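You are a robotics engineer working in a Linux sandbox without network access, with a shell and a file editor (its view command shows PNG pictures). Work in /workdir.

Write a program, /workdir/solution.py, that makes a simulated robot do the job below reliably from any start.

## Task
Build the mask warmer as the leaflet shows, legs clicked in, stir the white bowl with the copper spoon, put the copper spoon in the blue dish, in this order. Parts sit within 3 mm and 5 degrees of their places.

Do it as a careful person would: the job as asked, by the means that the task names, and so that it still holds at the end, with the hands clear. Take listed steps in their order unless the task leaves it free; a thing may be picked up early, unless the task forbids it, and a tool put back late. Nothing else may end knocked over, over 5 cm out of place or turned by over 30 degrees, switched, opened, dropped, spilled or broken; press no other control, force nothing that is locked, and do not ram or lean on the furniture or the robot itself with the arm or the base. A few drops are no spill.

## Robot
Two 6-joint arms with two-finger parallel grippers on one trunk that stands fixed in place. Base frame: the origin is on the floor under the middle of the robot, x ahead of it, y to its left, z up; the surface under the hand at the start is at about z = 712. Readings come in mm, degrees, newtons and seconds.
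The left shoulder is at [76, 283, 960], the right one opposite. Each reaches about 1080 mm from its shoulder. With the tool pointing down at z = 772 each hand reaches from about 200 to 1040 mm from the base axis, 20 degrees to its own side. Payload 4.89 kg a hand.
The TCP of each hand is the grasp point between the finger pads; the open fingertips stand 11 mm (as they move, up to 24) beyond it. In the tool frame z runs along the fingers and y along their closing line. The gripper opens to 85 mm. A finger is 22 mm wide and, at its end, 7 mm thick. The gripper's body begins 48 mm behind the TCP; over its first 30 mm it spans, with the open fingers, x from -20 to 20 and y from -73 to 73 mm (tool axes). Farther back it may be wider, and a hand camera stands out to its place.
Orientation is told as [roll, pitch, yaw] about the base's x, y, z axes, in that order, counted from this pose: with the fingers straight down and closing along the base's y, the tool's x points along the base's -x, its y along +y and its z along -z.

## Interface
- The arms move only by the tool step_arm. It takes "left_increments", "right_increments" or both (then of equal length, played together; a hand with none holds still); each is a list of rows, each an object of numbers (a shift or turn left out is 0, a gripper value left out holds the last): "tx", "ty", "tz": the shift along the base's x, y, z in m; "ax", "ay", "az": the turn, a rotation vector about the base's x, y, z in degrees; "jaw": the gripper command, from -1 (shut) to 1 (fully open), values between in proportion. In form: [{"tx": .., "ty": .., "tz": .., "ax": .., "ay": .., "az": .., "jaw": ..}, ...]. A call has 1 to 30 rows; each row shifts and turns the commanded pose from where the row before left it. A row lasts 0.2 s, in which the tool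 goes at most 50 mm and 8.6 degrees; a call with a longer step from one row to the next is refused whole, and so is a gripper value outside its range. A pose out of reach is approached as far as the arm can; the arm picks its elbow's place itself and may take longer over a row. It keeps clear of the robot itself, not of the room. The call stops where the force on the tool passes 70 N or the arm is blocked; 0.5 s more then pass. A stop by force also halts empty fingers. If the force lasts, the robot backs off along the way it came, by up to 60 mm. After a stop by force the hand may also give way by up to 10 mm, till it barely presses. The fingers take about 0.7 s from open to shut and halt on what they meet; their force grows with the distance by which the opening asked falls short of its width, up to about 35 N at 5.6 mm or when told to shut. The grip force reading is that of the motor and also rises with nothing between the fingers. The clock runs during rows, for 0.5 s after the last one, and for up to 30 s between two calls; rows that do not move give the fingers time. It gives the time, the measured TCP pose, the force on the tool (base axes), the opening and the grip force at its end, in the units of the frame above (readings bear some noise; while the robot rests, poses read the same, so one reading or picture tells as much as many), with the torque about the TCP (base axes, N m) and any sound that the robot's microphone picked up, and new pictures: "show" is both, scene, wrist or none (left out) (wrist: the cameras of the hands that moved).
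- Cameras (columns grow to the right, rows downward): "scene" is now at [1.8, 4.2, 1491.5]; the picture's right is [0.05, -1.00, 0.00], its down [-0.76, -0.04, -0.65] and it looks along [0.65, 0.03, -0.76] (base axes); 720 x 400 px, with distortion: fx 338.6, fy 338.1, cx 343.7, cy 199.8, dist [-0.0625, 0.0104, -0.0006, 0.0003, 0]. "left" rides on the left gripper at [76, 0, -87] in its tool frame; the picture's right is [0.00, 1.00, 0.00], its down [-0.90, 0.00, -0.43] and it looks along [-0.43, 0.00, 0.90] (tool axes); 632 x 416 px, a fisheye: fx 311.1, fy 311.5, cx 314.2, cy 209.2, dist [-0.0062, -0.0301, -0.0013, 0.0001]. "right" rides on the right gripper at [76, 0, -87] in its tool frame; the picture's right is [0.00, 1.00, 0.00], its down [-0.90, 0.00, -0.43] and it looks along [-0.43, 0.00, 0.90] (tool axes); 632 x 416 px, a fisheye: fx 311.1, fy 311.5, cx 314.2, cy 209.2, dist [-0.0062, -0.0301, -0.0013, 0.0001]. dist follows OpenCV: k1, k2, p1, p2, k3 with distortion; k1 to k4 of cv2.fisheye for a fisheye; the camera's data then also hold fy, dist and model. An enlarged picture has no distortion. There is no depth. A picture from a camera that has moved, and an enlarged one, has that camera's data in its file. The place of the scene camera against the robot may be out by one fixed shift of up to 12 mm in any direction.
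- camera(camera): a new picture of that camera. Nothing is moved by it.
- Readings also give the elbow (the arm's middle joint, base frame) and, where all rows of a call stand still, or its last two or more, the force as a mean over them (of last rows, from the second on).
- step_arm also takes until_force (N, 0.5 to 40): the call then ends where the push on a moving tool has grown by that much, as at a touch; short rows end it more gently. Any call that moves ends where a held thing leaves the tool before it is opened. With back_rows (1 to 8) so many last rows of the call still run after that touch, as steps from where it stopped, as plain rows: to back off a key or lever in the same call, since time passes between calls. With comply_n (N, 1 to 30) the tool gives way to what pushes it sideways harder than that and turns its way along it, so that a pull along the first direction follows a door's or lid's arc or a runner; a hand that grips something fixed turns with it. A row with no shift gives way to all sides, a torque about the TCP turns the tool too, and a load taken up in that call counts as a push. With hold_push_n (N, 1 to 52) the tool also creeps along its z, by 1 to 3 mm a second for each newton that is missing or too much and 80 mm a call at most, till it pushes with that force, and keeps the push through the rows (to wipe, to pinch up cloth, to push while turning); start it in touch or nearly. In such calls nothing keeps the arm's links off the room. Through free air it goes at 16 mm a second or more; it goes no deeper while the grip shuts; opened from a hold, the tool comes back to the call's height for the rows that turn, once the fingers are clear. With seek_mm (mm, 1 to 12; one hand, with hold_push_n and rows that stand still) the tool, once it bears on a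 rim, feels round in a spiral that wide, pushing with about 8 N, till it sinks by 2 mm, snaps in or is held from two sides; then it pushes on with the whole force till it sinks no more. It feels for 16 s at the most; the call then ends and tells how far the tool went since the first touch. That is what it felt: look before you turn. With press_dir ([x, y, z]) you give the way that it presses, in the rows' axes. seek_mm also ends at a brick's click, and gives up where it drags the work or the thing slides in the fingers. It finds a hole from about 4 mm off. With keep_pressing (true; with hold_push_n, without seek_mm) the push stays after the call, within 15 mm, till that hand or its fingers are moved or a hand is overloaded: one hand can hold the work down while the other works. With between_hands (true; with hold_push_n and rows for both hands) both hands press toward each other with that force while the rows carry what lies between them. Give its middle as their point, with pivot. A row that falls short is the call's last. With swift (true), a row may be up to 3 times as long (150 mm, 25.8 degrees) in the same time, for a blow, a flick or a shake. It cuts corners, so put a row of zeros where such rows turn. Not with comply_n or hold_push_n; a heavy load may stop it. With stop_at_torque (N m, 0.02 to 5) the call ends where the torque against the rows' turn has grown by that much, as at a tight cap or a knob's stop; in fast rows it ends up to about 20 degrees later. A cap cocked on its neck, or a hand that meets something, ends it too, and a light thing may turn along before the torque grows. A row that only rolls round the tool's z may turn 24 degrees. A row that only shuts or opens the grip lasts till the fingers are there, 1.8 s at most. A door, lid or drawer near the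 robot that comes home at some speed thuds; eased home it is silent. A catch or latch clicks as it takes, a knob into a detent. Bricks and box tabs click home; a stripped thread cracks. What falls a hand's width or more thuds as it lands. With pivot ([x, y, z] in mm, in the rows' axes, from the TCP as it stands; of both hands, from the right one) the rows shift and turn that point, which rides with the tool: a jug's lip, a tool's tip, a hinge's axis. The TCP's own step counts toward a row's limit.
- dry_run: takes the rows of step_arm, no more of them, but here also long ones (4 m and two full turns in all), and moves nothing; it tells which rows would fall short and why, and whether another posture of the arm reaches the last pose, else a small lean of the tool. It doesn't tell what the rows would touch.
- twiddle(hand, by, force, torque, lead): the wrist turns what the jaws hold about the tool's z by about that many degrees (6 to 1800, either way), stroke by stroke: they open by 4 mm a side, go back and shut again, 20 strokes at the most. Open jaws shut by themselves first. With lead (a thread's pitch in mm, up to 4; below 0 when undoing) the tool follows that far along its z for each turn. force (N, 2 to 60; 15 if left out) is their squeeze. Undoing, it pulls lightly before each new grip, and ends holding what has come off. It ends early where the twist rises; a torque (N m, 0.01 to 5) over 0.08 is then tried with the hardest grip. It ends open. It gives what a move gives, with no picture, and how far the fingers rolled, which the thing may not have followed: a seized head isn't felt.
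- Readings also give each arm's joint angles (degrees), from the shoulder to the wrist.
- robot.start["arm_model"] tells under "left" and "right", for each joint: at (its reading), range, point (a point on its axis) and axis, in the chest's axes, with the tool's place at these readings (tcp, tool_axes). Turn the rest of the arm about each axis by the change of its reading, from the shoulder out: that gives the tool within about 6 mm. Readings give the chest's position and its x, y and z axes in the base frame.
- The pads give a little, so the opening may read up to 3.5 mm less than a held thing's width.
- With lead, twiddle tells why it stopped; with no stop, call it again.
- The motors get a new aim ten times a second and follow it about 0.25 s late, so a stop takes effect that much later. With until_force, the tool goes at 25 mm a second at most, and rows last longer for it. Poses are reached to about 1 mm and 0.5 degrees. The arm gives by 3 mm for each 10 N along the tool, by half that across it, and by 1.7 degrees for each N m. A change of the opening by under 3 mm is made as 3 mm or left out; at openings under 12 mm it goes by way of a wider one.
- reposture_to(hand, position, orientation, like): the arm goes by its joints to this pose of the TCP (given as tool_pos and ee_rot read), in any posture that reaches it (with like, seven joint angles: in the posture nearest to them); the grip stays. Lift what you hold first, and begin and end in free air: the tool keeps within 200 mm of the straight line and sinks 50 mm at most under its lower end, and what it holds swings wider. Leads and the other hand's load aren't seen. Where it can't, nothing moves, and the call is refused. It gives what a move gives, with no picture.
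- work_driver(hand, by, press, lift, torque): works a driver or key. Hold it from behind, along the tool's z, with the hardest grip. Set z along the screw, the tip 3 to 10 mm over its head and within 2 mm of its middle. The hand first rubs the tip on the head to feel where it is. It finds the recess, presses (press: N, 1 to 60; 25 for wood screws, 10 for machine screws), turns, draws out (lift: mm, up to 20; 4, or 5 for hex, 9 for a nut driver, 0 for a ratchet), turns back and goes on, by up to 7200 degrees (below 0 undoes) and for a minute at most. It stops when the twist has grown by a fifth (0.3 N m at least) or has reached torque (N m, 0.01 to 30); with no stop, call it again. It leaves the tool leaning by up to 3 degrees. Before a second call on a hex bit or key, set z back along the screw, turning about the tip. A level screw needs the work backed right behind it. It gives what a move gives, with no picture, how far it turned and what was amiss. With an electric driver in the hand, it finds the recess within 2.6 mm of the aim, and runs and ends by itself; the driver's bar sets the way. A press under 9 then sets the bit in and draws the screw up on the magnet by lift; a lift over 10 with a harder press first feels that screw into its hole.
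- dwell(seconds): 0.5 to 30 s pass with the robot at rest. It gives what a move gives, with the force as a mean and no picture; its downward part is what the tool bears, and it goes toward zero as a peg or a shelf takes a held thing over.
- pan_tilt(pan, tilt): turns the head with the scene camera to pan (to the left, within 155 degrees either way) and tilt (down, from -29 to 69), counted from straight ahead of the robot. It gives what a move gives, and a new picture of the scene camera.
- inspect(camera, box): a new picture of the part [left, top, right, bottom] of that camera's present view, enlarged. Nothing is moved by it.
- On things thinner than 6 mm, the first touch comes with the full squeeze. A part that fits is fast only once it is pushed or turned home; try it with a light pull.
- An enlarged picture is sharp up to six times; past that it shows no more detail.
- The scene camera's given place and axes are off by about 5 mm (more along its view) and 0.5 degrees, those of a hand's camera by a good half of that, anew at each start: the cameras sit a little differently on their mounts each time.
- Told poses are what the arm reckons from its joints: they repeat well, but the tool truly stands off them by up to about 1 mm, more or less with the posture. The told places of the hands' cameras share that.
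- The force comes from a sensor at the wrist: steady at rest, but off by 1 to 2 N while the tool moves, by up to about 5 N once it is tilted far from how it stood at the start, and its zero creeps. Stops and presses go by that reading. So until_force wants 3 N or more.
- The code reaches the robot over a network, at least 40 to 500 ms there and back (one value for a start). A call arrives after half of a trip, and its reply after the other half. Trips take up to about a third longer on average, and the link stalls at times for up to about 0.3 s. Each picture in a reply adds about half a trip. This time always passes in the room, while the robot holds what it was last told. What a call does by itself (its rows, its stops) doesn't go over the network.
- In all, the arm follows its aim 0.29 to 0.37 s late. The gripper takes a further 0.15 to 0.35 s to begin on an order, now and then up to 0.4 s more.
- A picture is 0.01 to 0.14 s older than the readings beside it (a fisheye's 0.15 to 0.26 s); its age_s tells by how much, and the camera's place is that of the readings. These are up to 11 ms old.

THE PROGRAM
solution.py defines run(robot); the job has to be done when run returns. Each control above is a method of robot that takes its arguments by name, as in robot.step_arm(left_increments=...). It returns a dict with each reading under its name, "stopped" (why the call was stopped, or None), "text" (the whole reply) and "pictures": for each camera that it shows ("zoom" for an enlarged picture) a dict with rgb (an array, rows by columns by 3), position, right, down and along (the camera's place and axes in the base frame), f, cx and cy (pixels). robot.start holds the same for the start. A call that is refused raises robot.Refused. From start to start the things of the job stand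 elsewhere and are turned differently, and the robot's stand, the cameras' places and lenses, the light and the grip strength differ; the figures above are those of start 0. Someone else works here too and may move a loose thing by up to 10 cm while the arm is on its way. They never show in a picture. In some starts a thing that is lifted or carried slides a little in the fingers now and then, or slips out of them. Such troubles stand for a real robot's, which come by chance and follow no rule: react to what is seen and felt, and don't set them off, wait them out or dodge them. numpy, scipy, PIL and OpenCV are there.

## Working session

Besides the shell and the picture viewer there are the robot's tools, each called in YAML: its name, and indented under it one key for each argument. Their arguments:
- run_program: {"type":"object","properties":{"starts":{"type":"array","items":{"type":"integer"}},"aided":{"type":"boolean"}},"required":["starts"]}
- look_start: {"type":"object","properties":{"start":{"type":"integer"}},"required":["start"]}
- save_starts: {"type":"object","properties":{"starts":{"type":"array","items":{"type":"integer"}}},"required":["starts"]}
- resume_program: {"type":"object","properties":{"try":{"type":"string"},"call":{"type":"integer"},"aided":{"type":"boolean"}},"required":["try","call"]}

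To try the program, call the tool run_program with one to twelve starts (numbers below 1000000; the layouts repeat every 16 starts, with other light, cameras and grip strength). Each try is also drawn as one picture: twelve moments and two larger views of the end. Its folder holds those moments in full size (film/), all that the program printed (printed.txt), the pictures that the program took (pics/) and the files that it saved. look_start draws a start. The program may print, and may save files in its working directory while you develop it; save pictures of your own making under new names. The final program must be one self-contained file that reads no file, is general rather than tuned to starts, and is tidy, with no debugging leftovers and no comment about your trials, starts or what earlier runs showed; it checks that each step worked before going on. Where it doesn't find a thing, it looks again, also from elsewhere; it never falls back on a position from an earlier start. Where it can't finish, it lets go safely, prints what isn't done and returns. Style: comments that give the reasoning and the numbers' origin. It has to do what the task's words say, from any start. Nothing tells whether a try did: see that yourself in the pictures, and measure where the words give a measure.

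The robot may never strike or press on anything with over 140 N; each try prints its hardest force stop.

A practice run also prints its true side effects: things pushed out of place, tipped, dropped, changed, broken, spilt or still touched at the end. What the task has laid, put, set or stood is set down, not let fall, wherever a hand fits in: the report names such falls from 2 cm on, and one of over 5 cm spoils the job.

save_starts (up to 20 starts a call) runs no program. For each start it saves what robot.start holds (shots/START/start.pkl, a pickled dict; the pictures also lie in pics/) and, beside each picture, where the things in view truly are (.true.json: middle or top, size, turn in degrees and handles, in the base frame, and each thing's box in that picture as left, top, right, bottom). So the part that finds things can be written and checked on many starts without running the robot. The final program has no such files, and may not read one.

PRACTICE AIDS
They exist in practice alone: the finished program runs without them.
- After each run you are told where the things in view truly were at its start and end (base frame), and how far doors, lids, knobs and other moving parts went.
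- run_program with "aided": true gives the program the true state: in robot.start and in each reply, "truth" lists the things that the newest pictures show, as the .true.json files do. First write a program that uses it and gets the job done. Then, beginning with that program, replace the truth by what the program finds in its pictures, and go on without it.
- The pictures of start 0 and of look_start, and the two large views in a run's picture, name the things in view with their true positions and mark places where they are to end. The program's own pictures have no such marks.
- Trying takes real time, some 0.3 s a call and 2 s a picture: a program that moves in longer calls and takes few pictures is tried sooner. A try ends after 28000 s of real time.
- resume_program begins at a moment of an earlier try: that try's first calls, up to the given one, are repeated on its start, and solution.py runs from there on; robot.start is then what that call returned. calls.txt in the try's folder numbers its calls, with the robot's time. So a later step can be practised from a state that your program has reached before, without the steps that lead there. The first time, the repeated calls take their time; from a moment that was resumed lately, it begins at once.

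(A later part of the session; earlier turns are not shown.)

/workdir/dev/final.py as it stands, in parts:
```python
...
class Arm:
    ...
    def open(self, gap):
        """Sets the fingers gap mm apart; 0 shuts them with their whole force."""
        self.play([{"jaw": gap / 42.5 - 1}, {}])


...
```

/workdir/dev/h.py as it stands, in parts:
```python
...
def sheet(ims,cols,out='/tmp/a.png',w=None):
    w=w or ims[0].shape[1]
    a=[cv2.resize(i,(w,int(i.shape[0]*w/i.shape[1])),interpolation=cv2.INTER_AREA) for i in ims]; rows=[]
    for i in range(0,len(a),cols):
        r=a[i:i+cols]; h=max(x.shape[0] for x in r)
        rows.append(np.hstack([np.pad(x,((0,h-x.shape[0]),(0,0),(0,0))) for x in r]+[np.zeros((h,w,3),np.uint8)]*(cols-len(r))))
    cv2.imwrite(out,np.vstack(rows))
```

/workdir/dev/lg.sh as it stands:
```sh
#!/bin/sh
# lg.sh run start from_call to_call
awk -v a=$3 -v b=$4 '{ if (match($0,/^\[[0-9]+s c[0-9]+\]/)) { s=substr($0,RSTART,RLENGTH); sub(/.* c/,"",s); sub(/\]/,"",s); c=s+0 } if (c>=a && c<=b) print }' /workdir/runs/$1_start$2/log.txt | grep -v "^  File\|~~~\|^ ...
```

run_program:
  starts: [37,45,55]

```text
start 37: the program ran to its end; ended at 712 s after 301 calls; force stops 0; side effects: none; picture: runs/047_start37/film.png
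truly, at the start (base frame, mm): red candle cup middle [396.0, -48.0, 727.0], turned 104.0 degrees; beeswax candle middle [502.0, 161.0, 732.0], turned 141.0 degrees; warming plate middle [808.0, 85.0, 721.0], turned -137.0 degrees; white bowl middle [537.0, -183.0, 744.0], turned 62.0 degrees; brass leg middle [781.0, 356.0, 765.0], turned -25.0 degrees; brass leg middle [760.0, 311.0, 765.0], turned -25.0 degrees; brass leg middle [739.0, 265.0, 765.0], turned -25.0 degrees; brass leg middle [718.0, 220.0, 765.0], turned -25.0 degrees; copper spoon middle [557.0, 87.0, 720.0], turned 44.0 degrees; blue dish top [386.0, -249.0, 715.0], turned -41.0 degrees; leaflet middle [857.0, -153.0, 845.0], turned -136.0 degrees; leg block middle [749.0, 288.0, 722.0], turned -115.0 degrees; warmer base middle [626.0, -4.0, 722.0], turned -135.0 degrees; blue dish middle [386.0, -249.0, 719.0], turned -41.0 degrees; flat oil bottle middle [371.0, -389.0, 721.0], turned -55.0 degrees; purple nozzle middle [923.0, 378.0, 736.0], turned -45.0 degrees
truly, at the end (base frame, mm): red candle cup middle [626.0, -4.0, 734.0], turned 119.0 degrees; beeswax candle middle [627.0, -5.0, 743.0], turned 126.0 degrees; warming plate middle [626.0, -5.0, 807.0], turned -135.0 degrees; white bowl middle [626.0, -5.0, 835.0], turned 76.0 degrees; brass leg middle [553.0, -4.0, 766.0], turned -56.0 degrees; brass leg middle [626.0, 69.0, 766.0], turned -41.0 degrees; brass leg middle [626.0, -78.0, 766.0], turned -56.0 degrees; brass leg middle [700.0, -4.0, 766.0], turned -45.0 degrees; copper spoon middle [387.0, -251.0, 724.0], turned 139.0 degrees; blue dish top [386.0, -249.0, 715.0], turned -41.0 degrees; second window handle middle [661.0, -652.0, 1077.0], turned to 0.0 degrees (shut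 0.0, open 90.0); second window sash middle [522.0, -898.0, 1390.0], turned to 0.0 degrees (shut 0.0, open 80.0); pink gift box left front ear middle [266.0, -536.0, 713.0], turned to -0.0 degrees (shut 90.0, open 0.0)
truly, parts that move: second window handle turns from 0 (shut) to 90 (open) degrees: 0 at the start, 0 to 0 on the way, 0 at the end; second window sash turns from 0 (shut) to 80 (open) degrees: 0 at the start, 0 to 0 on the way, 0 at the end; pink gift box left front ear turns from 90 (shut) to 0 (open) degrees: -0 at the start, -0 to -0 on the way, -0 at the end; pink gift box inner wall turns from 90 (shut) to 0 (open) degrees: 0 at the start, 0 to 0 on the way, 0 at the end; pink gift box wall top turns from 90 (shut) to 0 (open) degrees: -0 at the start, -0 to -0 on the way, -0 at the end
cpu 99 [] | The job is done.

start 45: the program ran to its end; ended at 936 s after 393 calls; force stops 0; side effects: none; picture: runs/047_start45/film.png
truly, at the start (base frame, mm): red candle cup middle [586.0, -27.0, 727.0], turned -84.0 degrees; beeswax candle middle [579.0, -226.0, 732.0], turned -135.0 degrees; warming plate middle [957.0, 68.0, 721.0], turned -103.0 degrees; white bowl middle [702.0, -263.0, 744.0], turned -30.0 degrees; brass leg middle [871.0, 288.0, 765.0], turned -25.0 degrees; brass leg middle [850.0, 243.0, 765.0], turned -25.0 degrees; brass leg middle [828.0, 198.0, 765.0], turned -25.0 degrees; brass leg middle [807.0, 153.0, 765.0], turned -25.0 degrees; copper spoon middle [684.0, 79.0, 720.0], turned 176.0 degrees; blue dish top [495.0, -288.0, 715.0], turned -51.0 degrees; blue dish middle [495.0, -288.0, 719.0], turned -51.0 degrees; wrapped shea bar middle [446.0, -404.0, 722.0], turned -127.0 degrees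; flat oil bottle middle [512.0, -460.0, 721.0], turned -55.0 degrees; honey tin middle [383.0, -347.0, 722.0], turned -135.0 degrees; leg block middle [839.0, 220.0, 722.0], turned -115.0 degrees; pink gift box inner wall middle [366.0, -491.0, 713.0], turned to 0.0 degrees (shut 90.0, open 0.0)
truly, at the end (base frame, mm): red candle cup middle [767.0, -75.0, 734.0], turned -82.0 degrees; beeswax candle middle [768.0, -74.0, 743.0], turned -121.0 degrees; warming plate middle [768.0, -74.0, 807.0], turned -135.0 degrees; white bowl middle [768.0, -74.0, 835.0], turned -45.0 degrees; brass leg middle [694.0, -75.0, 766.0], turned -58.0 degrees; brass leg middle [768.0, -1.0, 766.0], turned -39.0 degrees; brass leg middle [768.0, -148.0, 766.0], turned -55.0 degrees; brass leg middle [841.0, -75.0, 766.0], turned -45.0 degrees; copper spoon middle [495.0, -285.0, 724.0], turned -51.0 degrees; blue dish top [495.0, -288.0, 715.0], turned -51.0 degrees; pink gift box left side middle [339.0, -675.0, 713.0], turned to 0.0 degrees (shut 90.0, open 0.0); pink gift box middle [260.0, -597.0, 713.0], turned 135.0 degrees; pink gift box left front ear middle [407.0, -606.0, 713.0], turned to -0.0 degrees (shut 90.0, open 0.0); pink gift box front wall middle [328.0, -529.0, 713.0], turned to -0.0 degrees (shut 90.0, open 0.0)
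truly, parts that move: pink gift box inner wall turns from 90 (shut) to 0 (open) degrees: 0 at the start, 0 to 0 on the way, 0 at the end; pink gift box left side turns from 90 (shut) to 0 (open) degrees: 0 at the start, 0 to 0 on the way, 0 at the end; pink gift box left front ear turns from 90 (shut) to 0 (open) degrees: -0 at the start, -0 to -0 on the way, -0 at the end; pink gift box front wall turns from 90 (shut) to 0 (open) degrees: -0 at the start, -0 to -0 on the way, -0 at the end; pink gift box right front ear turns from 90 (shut) to 0 (open) degrees: -0 at the start, -0 to -0 on the way, -0 at the end; pink gift box wall top turns from 90 (shut) to 0 (open) degrees: -0 at the start, -0 to -0 on the way, -0 at the end
cpu 134 ['[315s c142] the leg is not in the fingers as it was taken', '[354s c163] the leg is not in the fingers as it was taken', '[788s c342] the spoon has slipped out or turned over', '[793s c346] the spoon has slipped out or turned over'] | The job is done.

start 55: the program ran to its end; ended at 835 s after 305 calls; force stops 0; side effects: none; picture: runs/047_start55/film.png
truly, at the start (base frame, mm): red candle cup middle [435.0, -36.0, 727.0], turned -125.0 degrees; beeswax candle middle [483.0, 76.0, 732.0], turned 111.0 degrees; warming plate middle [874.0, 86.0, 721.0], turned 122.0 degrees; white bowl middle [595.0, -152.0, 744.0], turned -1.0 degrees; brass leg middle [839.0, 327.0, 765.0], turned -35.0 degrees; brass leg middle [811.0, 286.0, 765.0], turned -35.0 degrees; brass leg middle [782.0, 245.0, 765.0], turned -35.0 degrees; brass leg middle [754.0, 204.0, 765.0], turned -35.0 degrees; copper spoon middle [631.0, 128.0, 720.0], turned 58.0 degrees; blue dish top [370.0, -168.0, 715.0], turned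 -34.0 degrees; leaflet middle [879.0, -202.0, 845.0], turned -136.0 degrees; warmer base middle [697.0, -4.0, 722.0], turned -135.0 degrees; blue dish middle [370.0, -168.0, 719.0], turned -34.0 degrees; wrapped shea bar middle [375.0, -333.0, 722.0], turned -127.0 degrees; flat oil bottle middle [441.0, -389.0, 721.0], turned -55.0 degrees
truly, at the end (base frame, mm): red candle cup middle [696.0, -5.0, 734.0], turned -126.0 degrees; beeswax candle middle [697.0, -4.0, 743.0], turned 111.0 degrees; warming plate middle [696.0, -5.0, 807.0], turned 135.0 degrees; white bowl middle [695.0, -4.0, 835.0], turned 14.0 degrees; brass leg middle [623.0, -4.0, 766.0], turned -80.0 degrees; brass leg middle [697.0, 69.0, 766.0], turned -42.0 degrees; brass leg middle [697.0, -78.0, 766.0], turned -57.0 degrees; brass leg middle [770.0, -4.0, 766.0], turned -42.0 degrees; copper spoon middle [369.0, -169.0, 724.0], turned 145.0 degrees; blue dish top [370.0, -168.0, 715.0], turned -34.0 degrees; second window handle middle [732.0, -652.0, 1077.0], turned to 0.0 degrees (shut 0.0, open 90.0); pink gift box left side middle [268.0, -605.0, 713.0], turned to 0.0 degrees (shut 90.0, open 0.0); pink gift box left front ear middle [336.0, -536.0, 713.0], turned to -0.0 degrees (shut 90.0, open 0.0)
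truly, parts that move: second window handle turns from 0 (shut) to 90 (open) degrees: 0 at the start, 0 to 0 on the way, 0 at the end; pink gift box left side turns from 90 (shut) to 0 (open) degrees: 0 at the start, 0 to 0 on the way, 0 at the end; pink gift box left front ear turns from 90 (shut) to 0 (open) degrees: -0 at the start, -0 to -0 on the way, -0 at the end; pink gift box inner wall turns from 90 (shut) to 0 (open) degrees: 0 at the start, 0 to 0 on the way, 0 at the end; pink gift box wall top turns from 90 (shut) to 0 (open) degrees: -0 at the start, -0 to -0 on the way, -0 at the end; pink gift box right front ear turns from 90 (shut) to 0 (open) degrees: -0 at the start, -0 to -0 on the way, -0 at the end
cpu 95 [] | The job is done.
```

```bash
cd /workdir/dev; ./lg.sh 047 45 132 175 200; echo ......; ./lg.sh 047 45 318 393 200; grep -h specks ../runs/047_start*/log.txt
```

```text
[298s c132] #36 spot leg block ok (840.2,221.2,712.0 y65.0 t0.0) d=[-0.1 0.1 0. ] r=[ 0. 0. -0.6] ag=0.99/149 col=1.00
[298s c133] #37 confirm leg ok (829.7,198.5,721.0 y65.0 t0.0) d=[ 0.1 -0.1 0. ] r=[ 0. 0. -0.] ag=0.98/131 col=0.32
[298s c133] pick ('leg', '(829.7,198.5,721.0 y65.0 t0.0)', ([ -6., 648., -4.]), [[0.04, -0.17, -0.98], [-0.74, 2.75, 67.94]], 'camx', np.float64(-0.3))
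[304s c136] #38 confirm leg ok (829.8,197.8,721.0 y64.9 t0.0) d=[ 0.1 -0.7 0. ] r=[ 0. 0. -0.1] ag=0.96/131 col=0.24
[310s c138] creep (False, ([-0.4, 0.7, -0.7]), [-0.1, -0.2, 1.2], '')
[310s c139] #39 confirm leg ok (829.9,197.2,721.0 y64.8 t0.0) d=[ 0.1 -0.5 0. ] r=[ 0. 0. -0.2] ag=0.84/126 col=0.13
[312s c140] [826.6, 199.0, 788.2] w 14.0 g 36.5 F [-0.2, -0.1, 1.1] []
[315s c142] #40 check_load leg NO (830.8,196.9,750.1 y64.9 t1.2) d=[ 0.6 -1.4 -1.1] r=[-1.1 -0.6 -0.1] ag=0.38/79 col=-0.13
[315s c142] TROUBLE the leg is not in the fingers as it was taken
[318s c143] creep (True, ([ 0.2, -0.3, 25.8]), [-0.6, -0.1, 0.8], '(830.4,198.1,747.0 y65.0 t0.1)')
Trouble (click in leg 2): the leg is not in the fingers as it was taken
[330s c149] #41 spot base ok (769.1,-74.7,712.0 y45.1 t0.0) d=[0.5 0.3 0. ] r=[0. 0. 0.8] ag=0.98/297 col=1.00
[337s c153] #42 spot leg block ok (840.1,220.8,712.0 y65.0 t0.0) d=[-0.1 -0.4 0. ] r=[ 0. 0. -0.6] ag=0.95/151 col=1.00
[337s c154] #43 confirm leg ok (829.3,197.5,721.0 y65.0 t0.0) d=[-0.5 0.7 0. ] r=[ 0. 0. -0.] ag=0.98/129 col=0.32
[337s c154] pick ('leg', '(829.3,197.5,721.0 y65.0 t0.0)', ([ -6., 648., -4.]), [[0.04, -0.17, -0.98], [-0.74, 2.75, 67.94]], 'camx', np.float64(-0.3))
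[343s c157] #44 confirm leg ok (829.8,197.0,721.0 y64.9 t0.0) d=[ 0.4 -0.5 0. ] r=[ 0. 0. -0.1] ag=0.98/131 col=0.21
[349s c159] creep (False, ([ 0.3, -0.2, -0.2]), [-1.0, 0.5, 0.8], '')
[349s c160] #45 confirm leg ok (829.6,196.6,721.0 y64.9 t0.0) d=[-0.2 -0.4 0. ] r=[ 0. 0. -0.1] ag=0.88/129 col=0.13
[351s c161] [827.3, 197.4, 788.7] w 13.6 g 37.0 F [-0.8, 1.1, 0.8] []
[354s c163] #46 check_load leg NO (830.2,197.1,749.8 y65.0 t0.4) d=[-0.1 -0.1 -0.8] r=[0.3 0.3 0. ] ag=0.38/74 col=-0.08
[354s c163] TROUBLE the leg is not in the fingers as it was taken
[358s c164] creep (True, ([-0.3, 0. , 28. ]), [0.7, 0.0, 1.2], '(830.2,197.2,748.6 y65.0 t0.2)')
Trouble (click in leg 2): the leg is not in the fingers as it was taken
[370s c170] #47 spot base ok (769.3,-74.9,712.0 y45.1 t0.0) d=[ 0.2 -0.2 0. ] r=[ 0. 0. -0.7] ag=0.99/298 col=1.00
[376s c174] #48 spot leg block ok (840.1,221.1,712.0 y65.0 t0.0) d=[0. 0.3 0. ] r=[ 0. 0. -0.6] ag=0.97/149 col=1.00
[376s c175] #49 confirm leg ok (828.8,198.3,721.0 y65.0 t0.0) d=[-0.9 1.5 0. ] r=[ 0. 0. -0.] ag=0.98/130 col=0.32
[376s c175] pick ('leg', '(828.8,198.3,721.0 y65.0 t0.0)', ([ -6., 647., -4.]), [[0.04, -0.17, -0.98], [-0.74, 2.75, 67.94]], 'camx', np.float64(-0.3))
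......
[702s c320] #102 confirm bowl ok (769.6,-74.1,803.0 y-16.0 t0.0) d=[ 0.2 -0.1 0. ] r=[ 0. 0. -0.6] ag=0.93/175 col=0.86
 specks before 0.269 [1.4 0.6]
[702s c322] #103 check_load spoon ok (772.2,-154.2,962.8 y-26.2 t17.8) d=[-0.2 -0.9 0.5] r=[-0.6 -0.2 -0.3] ag=0.68/91 col=0.02
 in hand spoon [-0.2 -0.9 0.5] [ 0.5 -0.4 0.3] w 11.6 slide 0.5
[715s c325] creep (False, ([-1. , -0. , -0.4]), [-2.3, -0.9, -2.2], '(764.1,-91.2,898.6 y72.9 t82.2)')
[780s c338] #104 confirm bowl ok (769.5,-73.8,803.0 y-15.9 t0.0) d=[-0.1 0.3 0. ] r=[ 0. 0. -0.5] ag=0.93/178 col=0.84
 specks after 0.0 w 2.0 [1.5 0.9]
[780s c340] bring [-49. 577. -2.]
[788s c342] #105 confirm dish ok (495.3,-290.2,712.0 y128.5 t0.0) d=[ 0.1 -1. 0. ] r=[0. 0. 0.2] ag=0.90/87 col=1.00
[788s c342] TROUBLE the spoon has slipped out or turned over
Trouble (lay the spoon in the dish): the spoon has slipped out or turned over
[789s c343] [460.3, -244.0, 764.3] w 2.0 g 31.5 F [-1.2, 0.1, 0.4] []
[791s c344] bring [-49. 578. -2.]
[793s c346] #106 confirm dish ok (495.5,-289.6,712.0 y128.9 t0.0) d=[0.3 0.6 0. ] r=[0. 0. 0.4] ag=0.85/87 col=0.91
[793s c346] TROUBLE the spoon has slipped out or turned over
Trouble (lay the spoon in the dish): the spoon has slipped out or turned over
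[794s c347] [460.1, -245.4, 764.1] w 2.0 g 30.8 F [-1.3, 0.0, 0.0] []
[796s c348] lay_down (624.6,37.2,712.0 y60.0 t0.0)
[810s c351] creep (True, ([ 0.4, -0.5, 13.7]), [0.3, 0.0, 3.0], '(625.1,36.7,711.1 y59.9 t0.4)')
[825s c357] #107 spot dish ok (499.4,-289.5,712.0 y128.6 t0.0) d=[3.9 1.5 0. ] r=[ 0. 0. -0.2] ag=0.89/184 col=0.38
 ranked spoon 1 [(0.48, '(624.1,37.9,712.0 y65.5 t0.0)'), (0.38, '(625.9,38.2,710.5 y63.9 t6.7)'), (0.37, '(615.5,39.7,732.0 y66.0 t0.0)')]
[852s c362] #108 borne_out spoon ok (623.8,39.9,712.0 y63.2 t0.0) d=[-0.3 1.9 0. ] r=[ 0. 0. -2.3] ag=0.75/130 col=0.90
[852s c362] #109 borne_out spoon ok (625.1,39.6,709.9 y63.3 t7.6) d=[-0.9 1.4 -0.6] r=[ 5.1 -4.8 -0.6] ag=0.87/130 col=0.88
[852s c362] #110 borne_out spoon ok (625.3,48.7,732.0 y64.1 t0.0) d=[9.8 9. 0. ] r=[ 0. 0. -1.8] ag=0.72/130 col=0.88
[852s c362] #111 borne_out spoon NO (625.7,77.5,732.0 y71.9 t0.0) d=[ 1.1 -0.4 0. ] r=[0. 0. 0.4] ag=0.14/117 col=0.00
[852s c362] #112 borne_out spoon ok (623.8,39.8,729.5 y62.5 t173.5) d=[0.6 4. 0. ] r=[-0. 0. -2.9] ag=0.75/130 col=0.86
[852s c362] #113 borne_out spoon ok (624.2,44.1,731.6 y62.9 t8.3) d=[7.6 4. 0.8] r=[-3.1 -1.6 -0.4] ag=0.84/130 col=0.88
[852s c362] #114 borne_out spoon NO (628.1,75.2,712.0 y76.6 t0.0) d=[ 0.6 -0.6 0. ] r=[ 0. 0. -0.5] ag=0.24/119 col=0.17
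 ranked spoon 1 [(0.63, '(623.8,39.8,729.5 y62.5 t173.5)'), (0.63, '(623.8,39.9,712.0 y63.2 t0.0)'), (0.61, '(625.1,39.6,709.9 y63.3 t7.6)')]
[866s c366] #115 borne_out spoon ok (622.1,38.4,712.0 y63.1 t0.0) d=[-2.1 0.5 0. ] r=[ 0. 0. -2.4] ag=0.66/260 col=0.90
[866s c366] #116 borne_out spoon ok (622.8,38.1,714.9 y62.3 t9.2) d=[-3.1 -0.1 4.4] r=[-2.8 0.9 -1.5] ag=0.75/260 col=0.84
[866s c366] #117 borne_out spoon ok (620.9,41.2,732.0 y64.1 t0.0) d=[5.4 1.5 0. ] r=[ 0. 0. -1.9] ag=0.63/259 col=0.61
[866s c366] #118 borne_out spoon NO (625.1,78.0,732.0 y71.3 t0.0) d=[0.5 0.1 0. ] r=[ 0. 0. -0.2] ag=0.23/247 col=0.28
[866s c366] #119 borne_out spoon ok (623.7,40.4,729.5 y62.2 t173.5) d=[0.5 4.6 0. ] r=[-0. 0. -3.2] ag=0.87/260 col=0.88
[866s c366] #120 borne_out spoon ok (622.3,38.5,718.6 y62.3 t10.7) d=[ 5.7 -1.6 -12.2] r=[-5.5 -0.9 -0.9] ag=0.80/260 col=0.78
[866s c366] #121 borne_out spoon NO (628.0,75.2,712.0 y76.8 t0.0) d=[ 0.5 -0.6 0. ] r=[ 0. 0. -0.3] ag=0.36/257 col=0.23
 ranked spoon 2 [(0.79, '(623.7,40.4,729.5 y62.2 t173.5)'), (0.61, '(622.3,38.5,718.6 y62.3 t10.7)'), (0.6, '(622.1,38.4,712.0 y63.1 t0.0)')]
[866s c366] seek ('spoon', '(623.7,40.4,729.5 y62.2 t173.5)')
[866s c366] pick ('spoon', '(623.7,40.4,729.5 y62.2 t173.5)', ([-36., 601., 99.]), [[0.41, 0.0, -0.91], [-57.45, -0.0, 26.7]], 'camx', np.float64(-0.9))
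[883s c369] #122 confirm spoon ok (625.9,43.4,729.5 y62.2 t173.5) d=[2.2 3. 0. ] r=[ 0. -0. -0.] ag=0.82/130 col=0.92
[888s c371] creep (False, ([-0.1, -0.5, -0.7]), [-0.2, -0.2, 2.4], '')
[890s c372] creep (True, ([0.1, 0.4, 3.6]), [0.4, 0.6, 2.8], '')
[890s c373] #123 confirm spoon ok (626.3,44.0,729.5 y62.3 t173.5) d=[0.4 0.6 0. ] r=[0. 0. 0.2] ag=0.82/110 col=0.92
[892s c374] [599.1, -7.0, 738.5] w 11.6 g 37.4 F [0.2, 0.4, 2.9] []
[894s c376] #124 check_load spoon ok (626.2,44.1,760.4 y62.1 t174.9) d=[ 0.3 -0.4 1.1] r=[ 1.2 -0.8 -0.2] ag=0.86/87 col=0.96
 in hand spoon [ 0.3 -0.4 1.1] [ 0.2 -1.4 0.1] w 11.6 slide 0.3
[894s c376] bring [-48. 581. -3.]
[904s c379] #125 confirm dish ok (498.1,-289.1,712.0 y128.4 t0.0) d=[-1.3 0.3 0. ] r=[ 0. 0. -0.2] ag=0.91/87 col=0.91
[904s c380] #126 check_load spoon ok (498.8,-290.3,757.7 y-51.4 t173.4) d=[-0.1 -0.2 1. ] r=[-0. -0.1 0. ] ag=0.73/85 col=0.00
 in hand spoon [-0.1 -0.2 1. ] [-0.1 -0.1 0. ] w 11.6 slide 0.9
[907s c382] line_up [-0.2 -0.2 17.6]
[910s c383] creep (True, ([0.2, 0.1, 4. ]), [-1.1, 0.3, 0.8], '(498.2,-289.2,734.1 y-51.4 t173.5)')
[918s c388] #127 check_seated spoon ok (496.9,-287.4,733.0 y-50.6 t173.5) d=[-1.2 1.7 0. ] r=[ 0. -0. 1.] ag=0.76/130 col=0.04
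[925s c391] #128 check_seated bowl ok (769.8,-73.9,802.6 y-15.4 t0.2) d=[ 0.3 -0.1 -0.4] r=[ 0.2 -0. 0. ] ag=0.96/172 col=0.66
The job is done.
   specks before 0.271 [ 1.3 -0.9]
   specks after 0.0 w 11.9 [ 1.3 -1.1]
   specks before 0.269 [1.4 0.6]
   specks after 0.0 w 2.0 [1.5 0.9]
   specks before 0.276 [0.6 0.5]
   specks after 0.016 w 11.9 [0.7 0.6]
```

View /workdir/runs/047_start45/film.png

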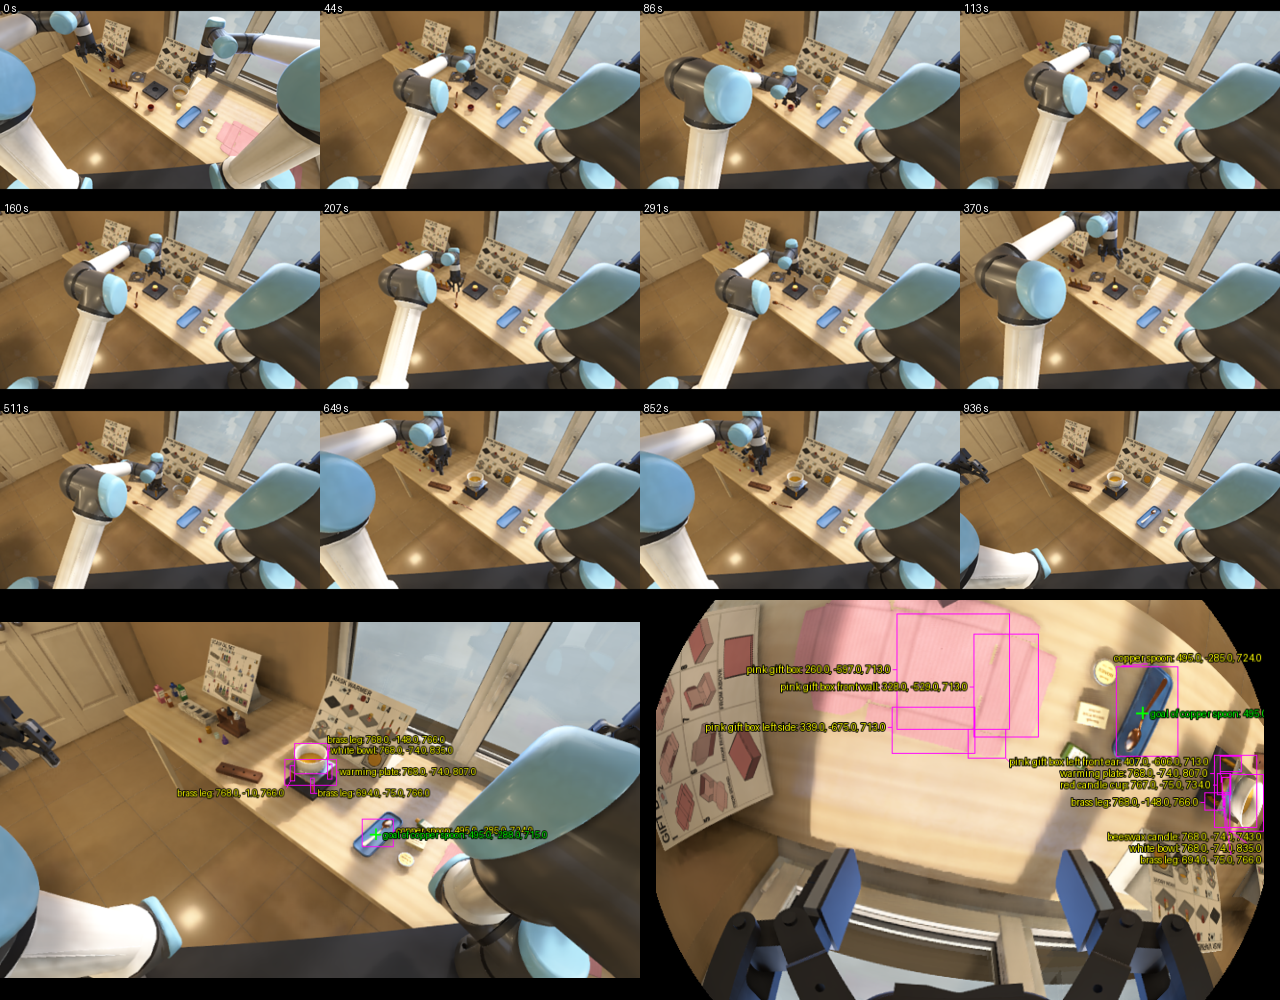

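```bash
cd /workdir/dev; python - <<'EOF'
exec(open('h.py').read())
ims=[cv2.imread(f'/workdir/runs/047_start45/ov{n:03d}.jpg') for n in (39,40,45,46,51,52)]
sheet(ims,3,w=480)
EOF
./lg.sh 047 45 175 192 200
```

```text
[376s c175] #49 confirm leg ok (828.8,198.3,721.0 y65.0 t0.0) d=[-0.9 1.5 0. ] r=[ 0. 0. -0.] ag=0.98/130 col=0.32
[376s c175] pick ('leg', '(828.8,198.3,721.0 y65.0 t0.0)', ([ -6., 647., -4.]), [[0.04, -0.17, -0.98], [-0.74, 2.75, 67.94]], 'camx', np.float64(-0.3))
[383s c178] #50 confirm leg ok (828.9,197.8,721.0 y64.9 t0.0) d=[ 0.2 -0.6 0. ] r=[ 0. 0. -0.1] ag=0.95/131 col=0.16
[389s c180] creep (False, ([0.4, 0.5, 0.5]), [-0.6, 0.4, 1.2], '')
[389s c181] #51 confirm leg ok (829.1,197.1,721.0 y64.8 t0.0) d=[ 0.1 -0.6 0. ] r=[ 0. 0. -0.2] ag=0.84/128 col=0.13
[391s c182] [826.5, 198.7, 789.4] w 13.6 g 36.5 F [-0.3, 0.3, 1.5] []
[394s c184] #52 check_load leg ok (829.4,197.9,750.9 y65.0 t0.1) d=[ 0.2 -0.3 -0.3] r=[-0.2 0. -0. ] ag=0.97/75 col=0.11
 in hand leg [ 0.2 -0.3 -0.3] [ 0.2 -0. -0. ] w 13.6 slide 0.4
[394s c184] bring [-30. 757. 0.]
[400s c186] #53 confirm base ok (768.4,-75.3,712.0 y45.0 t0.0) d=[-1. -0.4 0. ] r=[ 0. 0. -0.1] ag=0.89/257 col=0.98
[400s c187] #54 check_load leg ok (769.4,-149.4,776.9 y45.1 t0.3) d=[-0.1 -0.2 -0.2] r=[0.1 0. 0. ] ag=0.94/78 col=0.13
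 in hand leg [-0.1 -0.2 -0.2] [-0.1 0.1 0. ] w 13.6 slide 0.4
[403s c188] line_up [ 0.1 0.4 15.9]
[405s c189] creep (True, ([ 0.7, -0.2, 11.7]), [-0.4, 0.2, -0.5], '(769.1,-148.7,730.2 y45.2 t0.3)')
[407s c190] [766.0, -147.5, 790.4] w 13.6 g 36.8 F [0.3, 1.1, 10.4] []
[409s c191] [766.7, -147.3, 789.3] w 13.6 g 36.3 F [-5.5, 5.7, 29.1] ['heard: snap']
```

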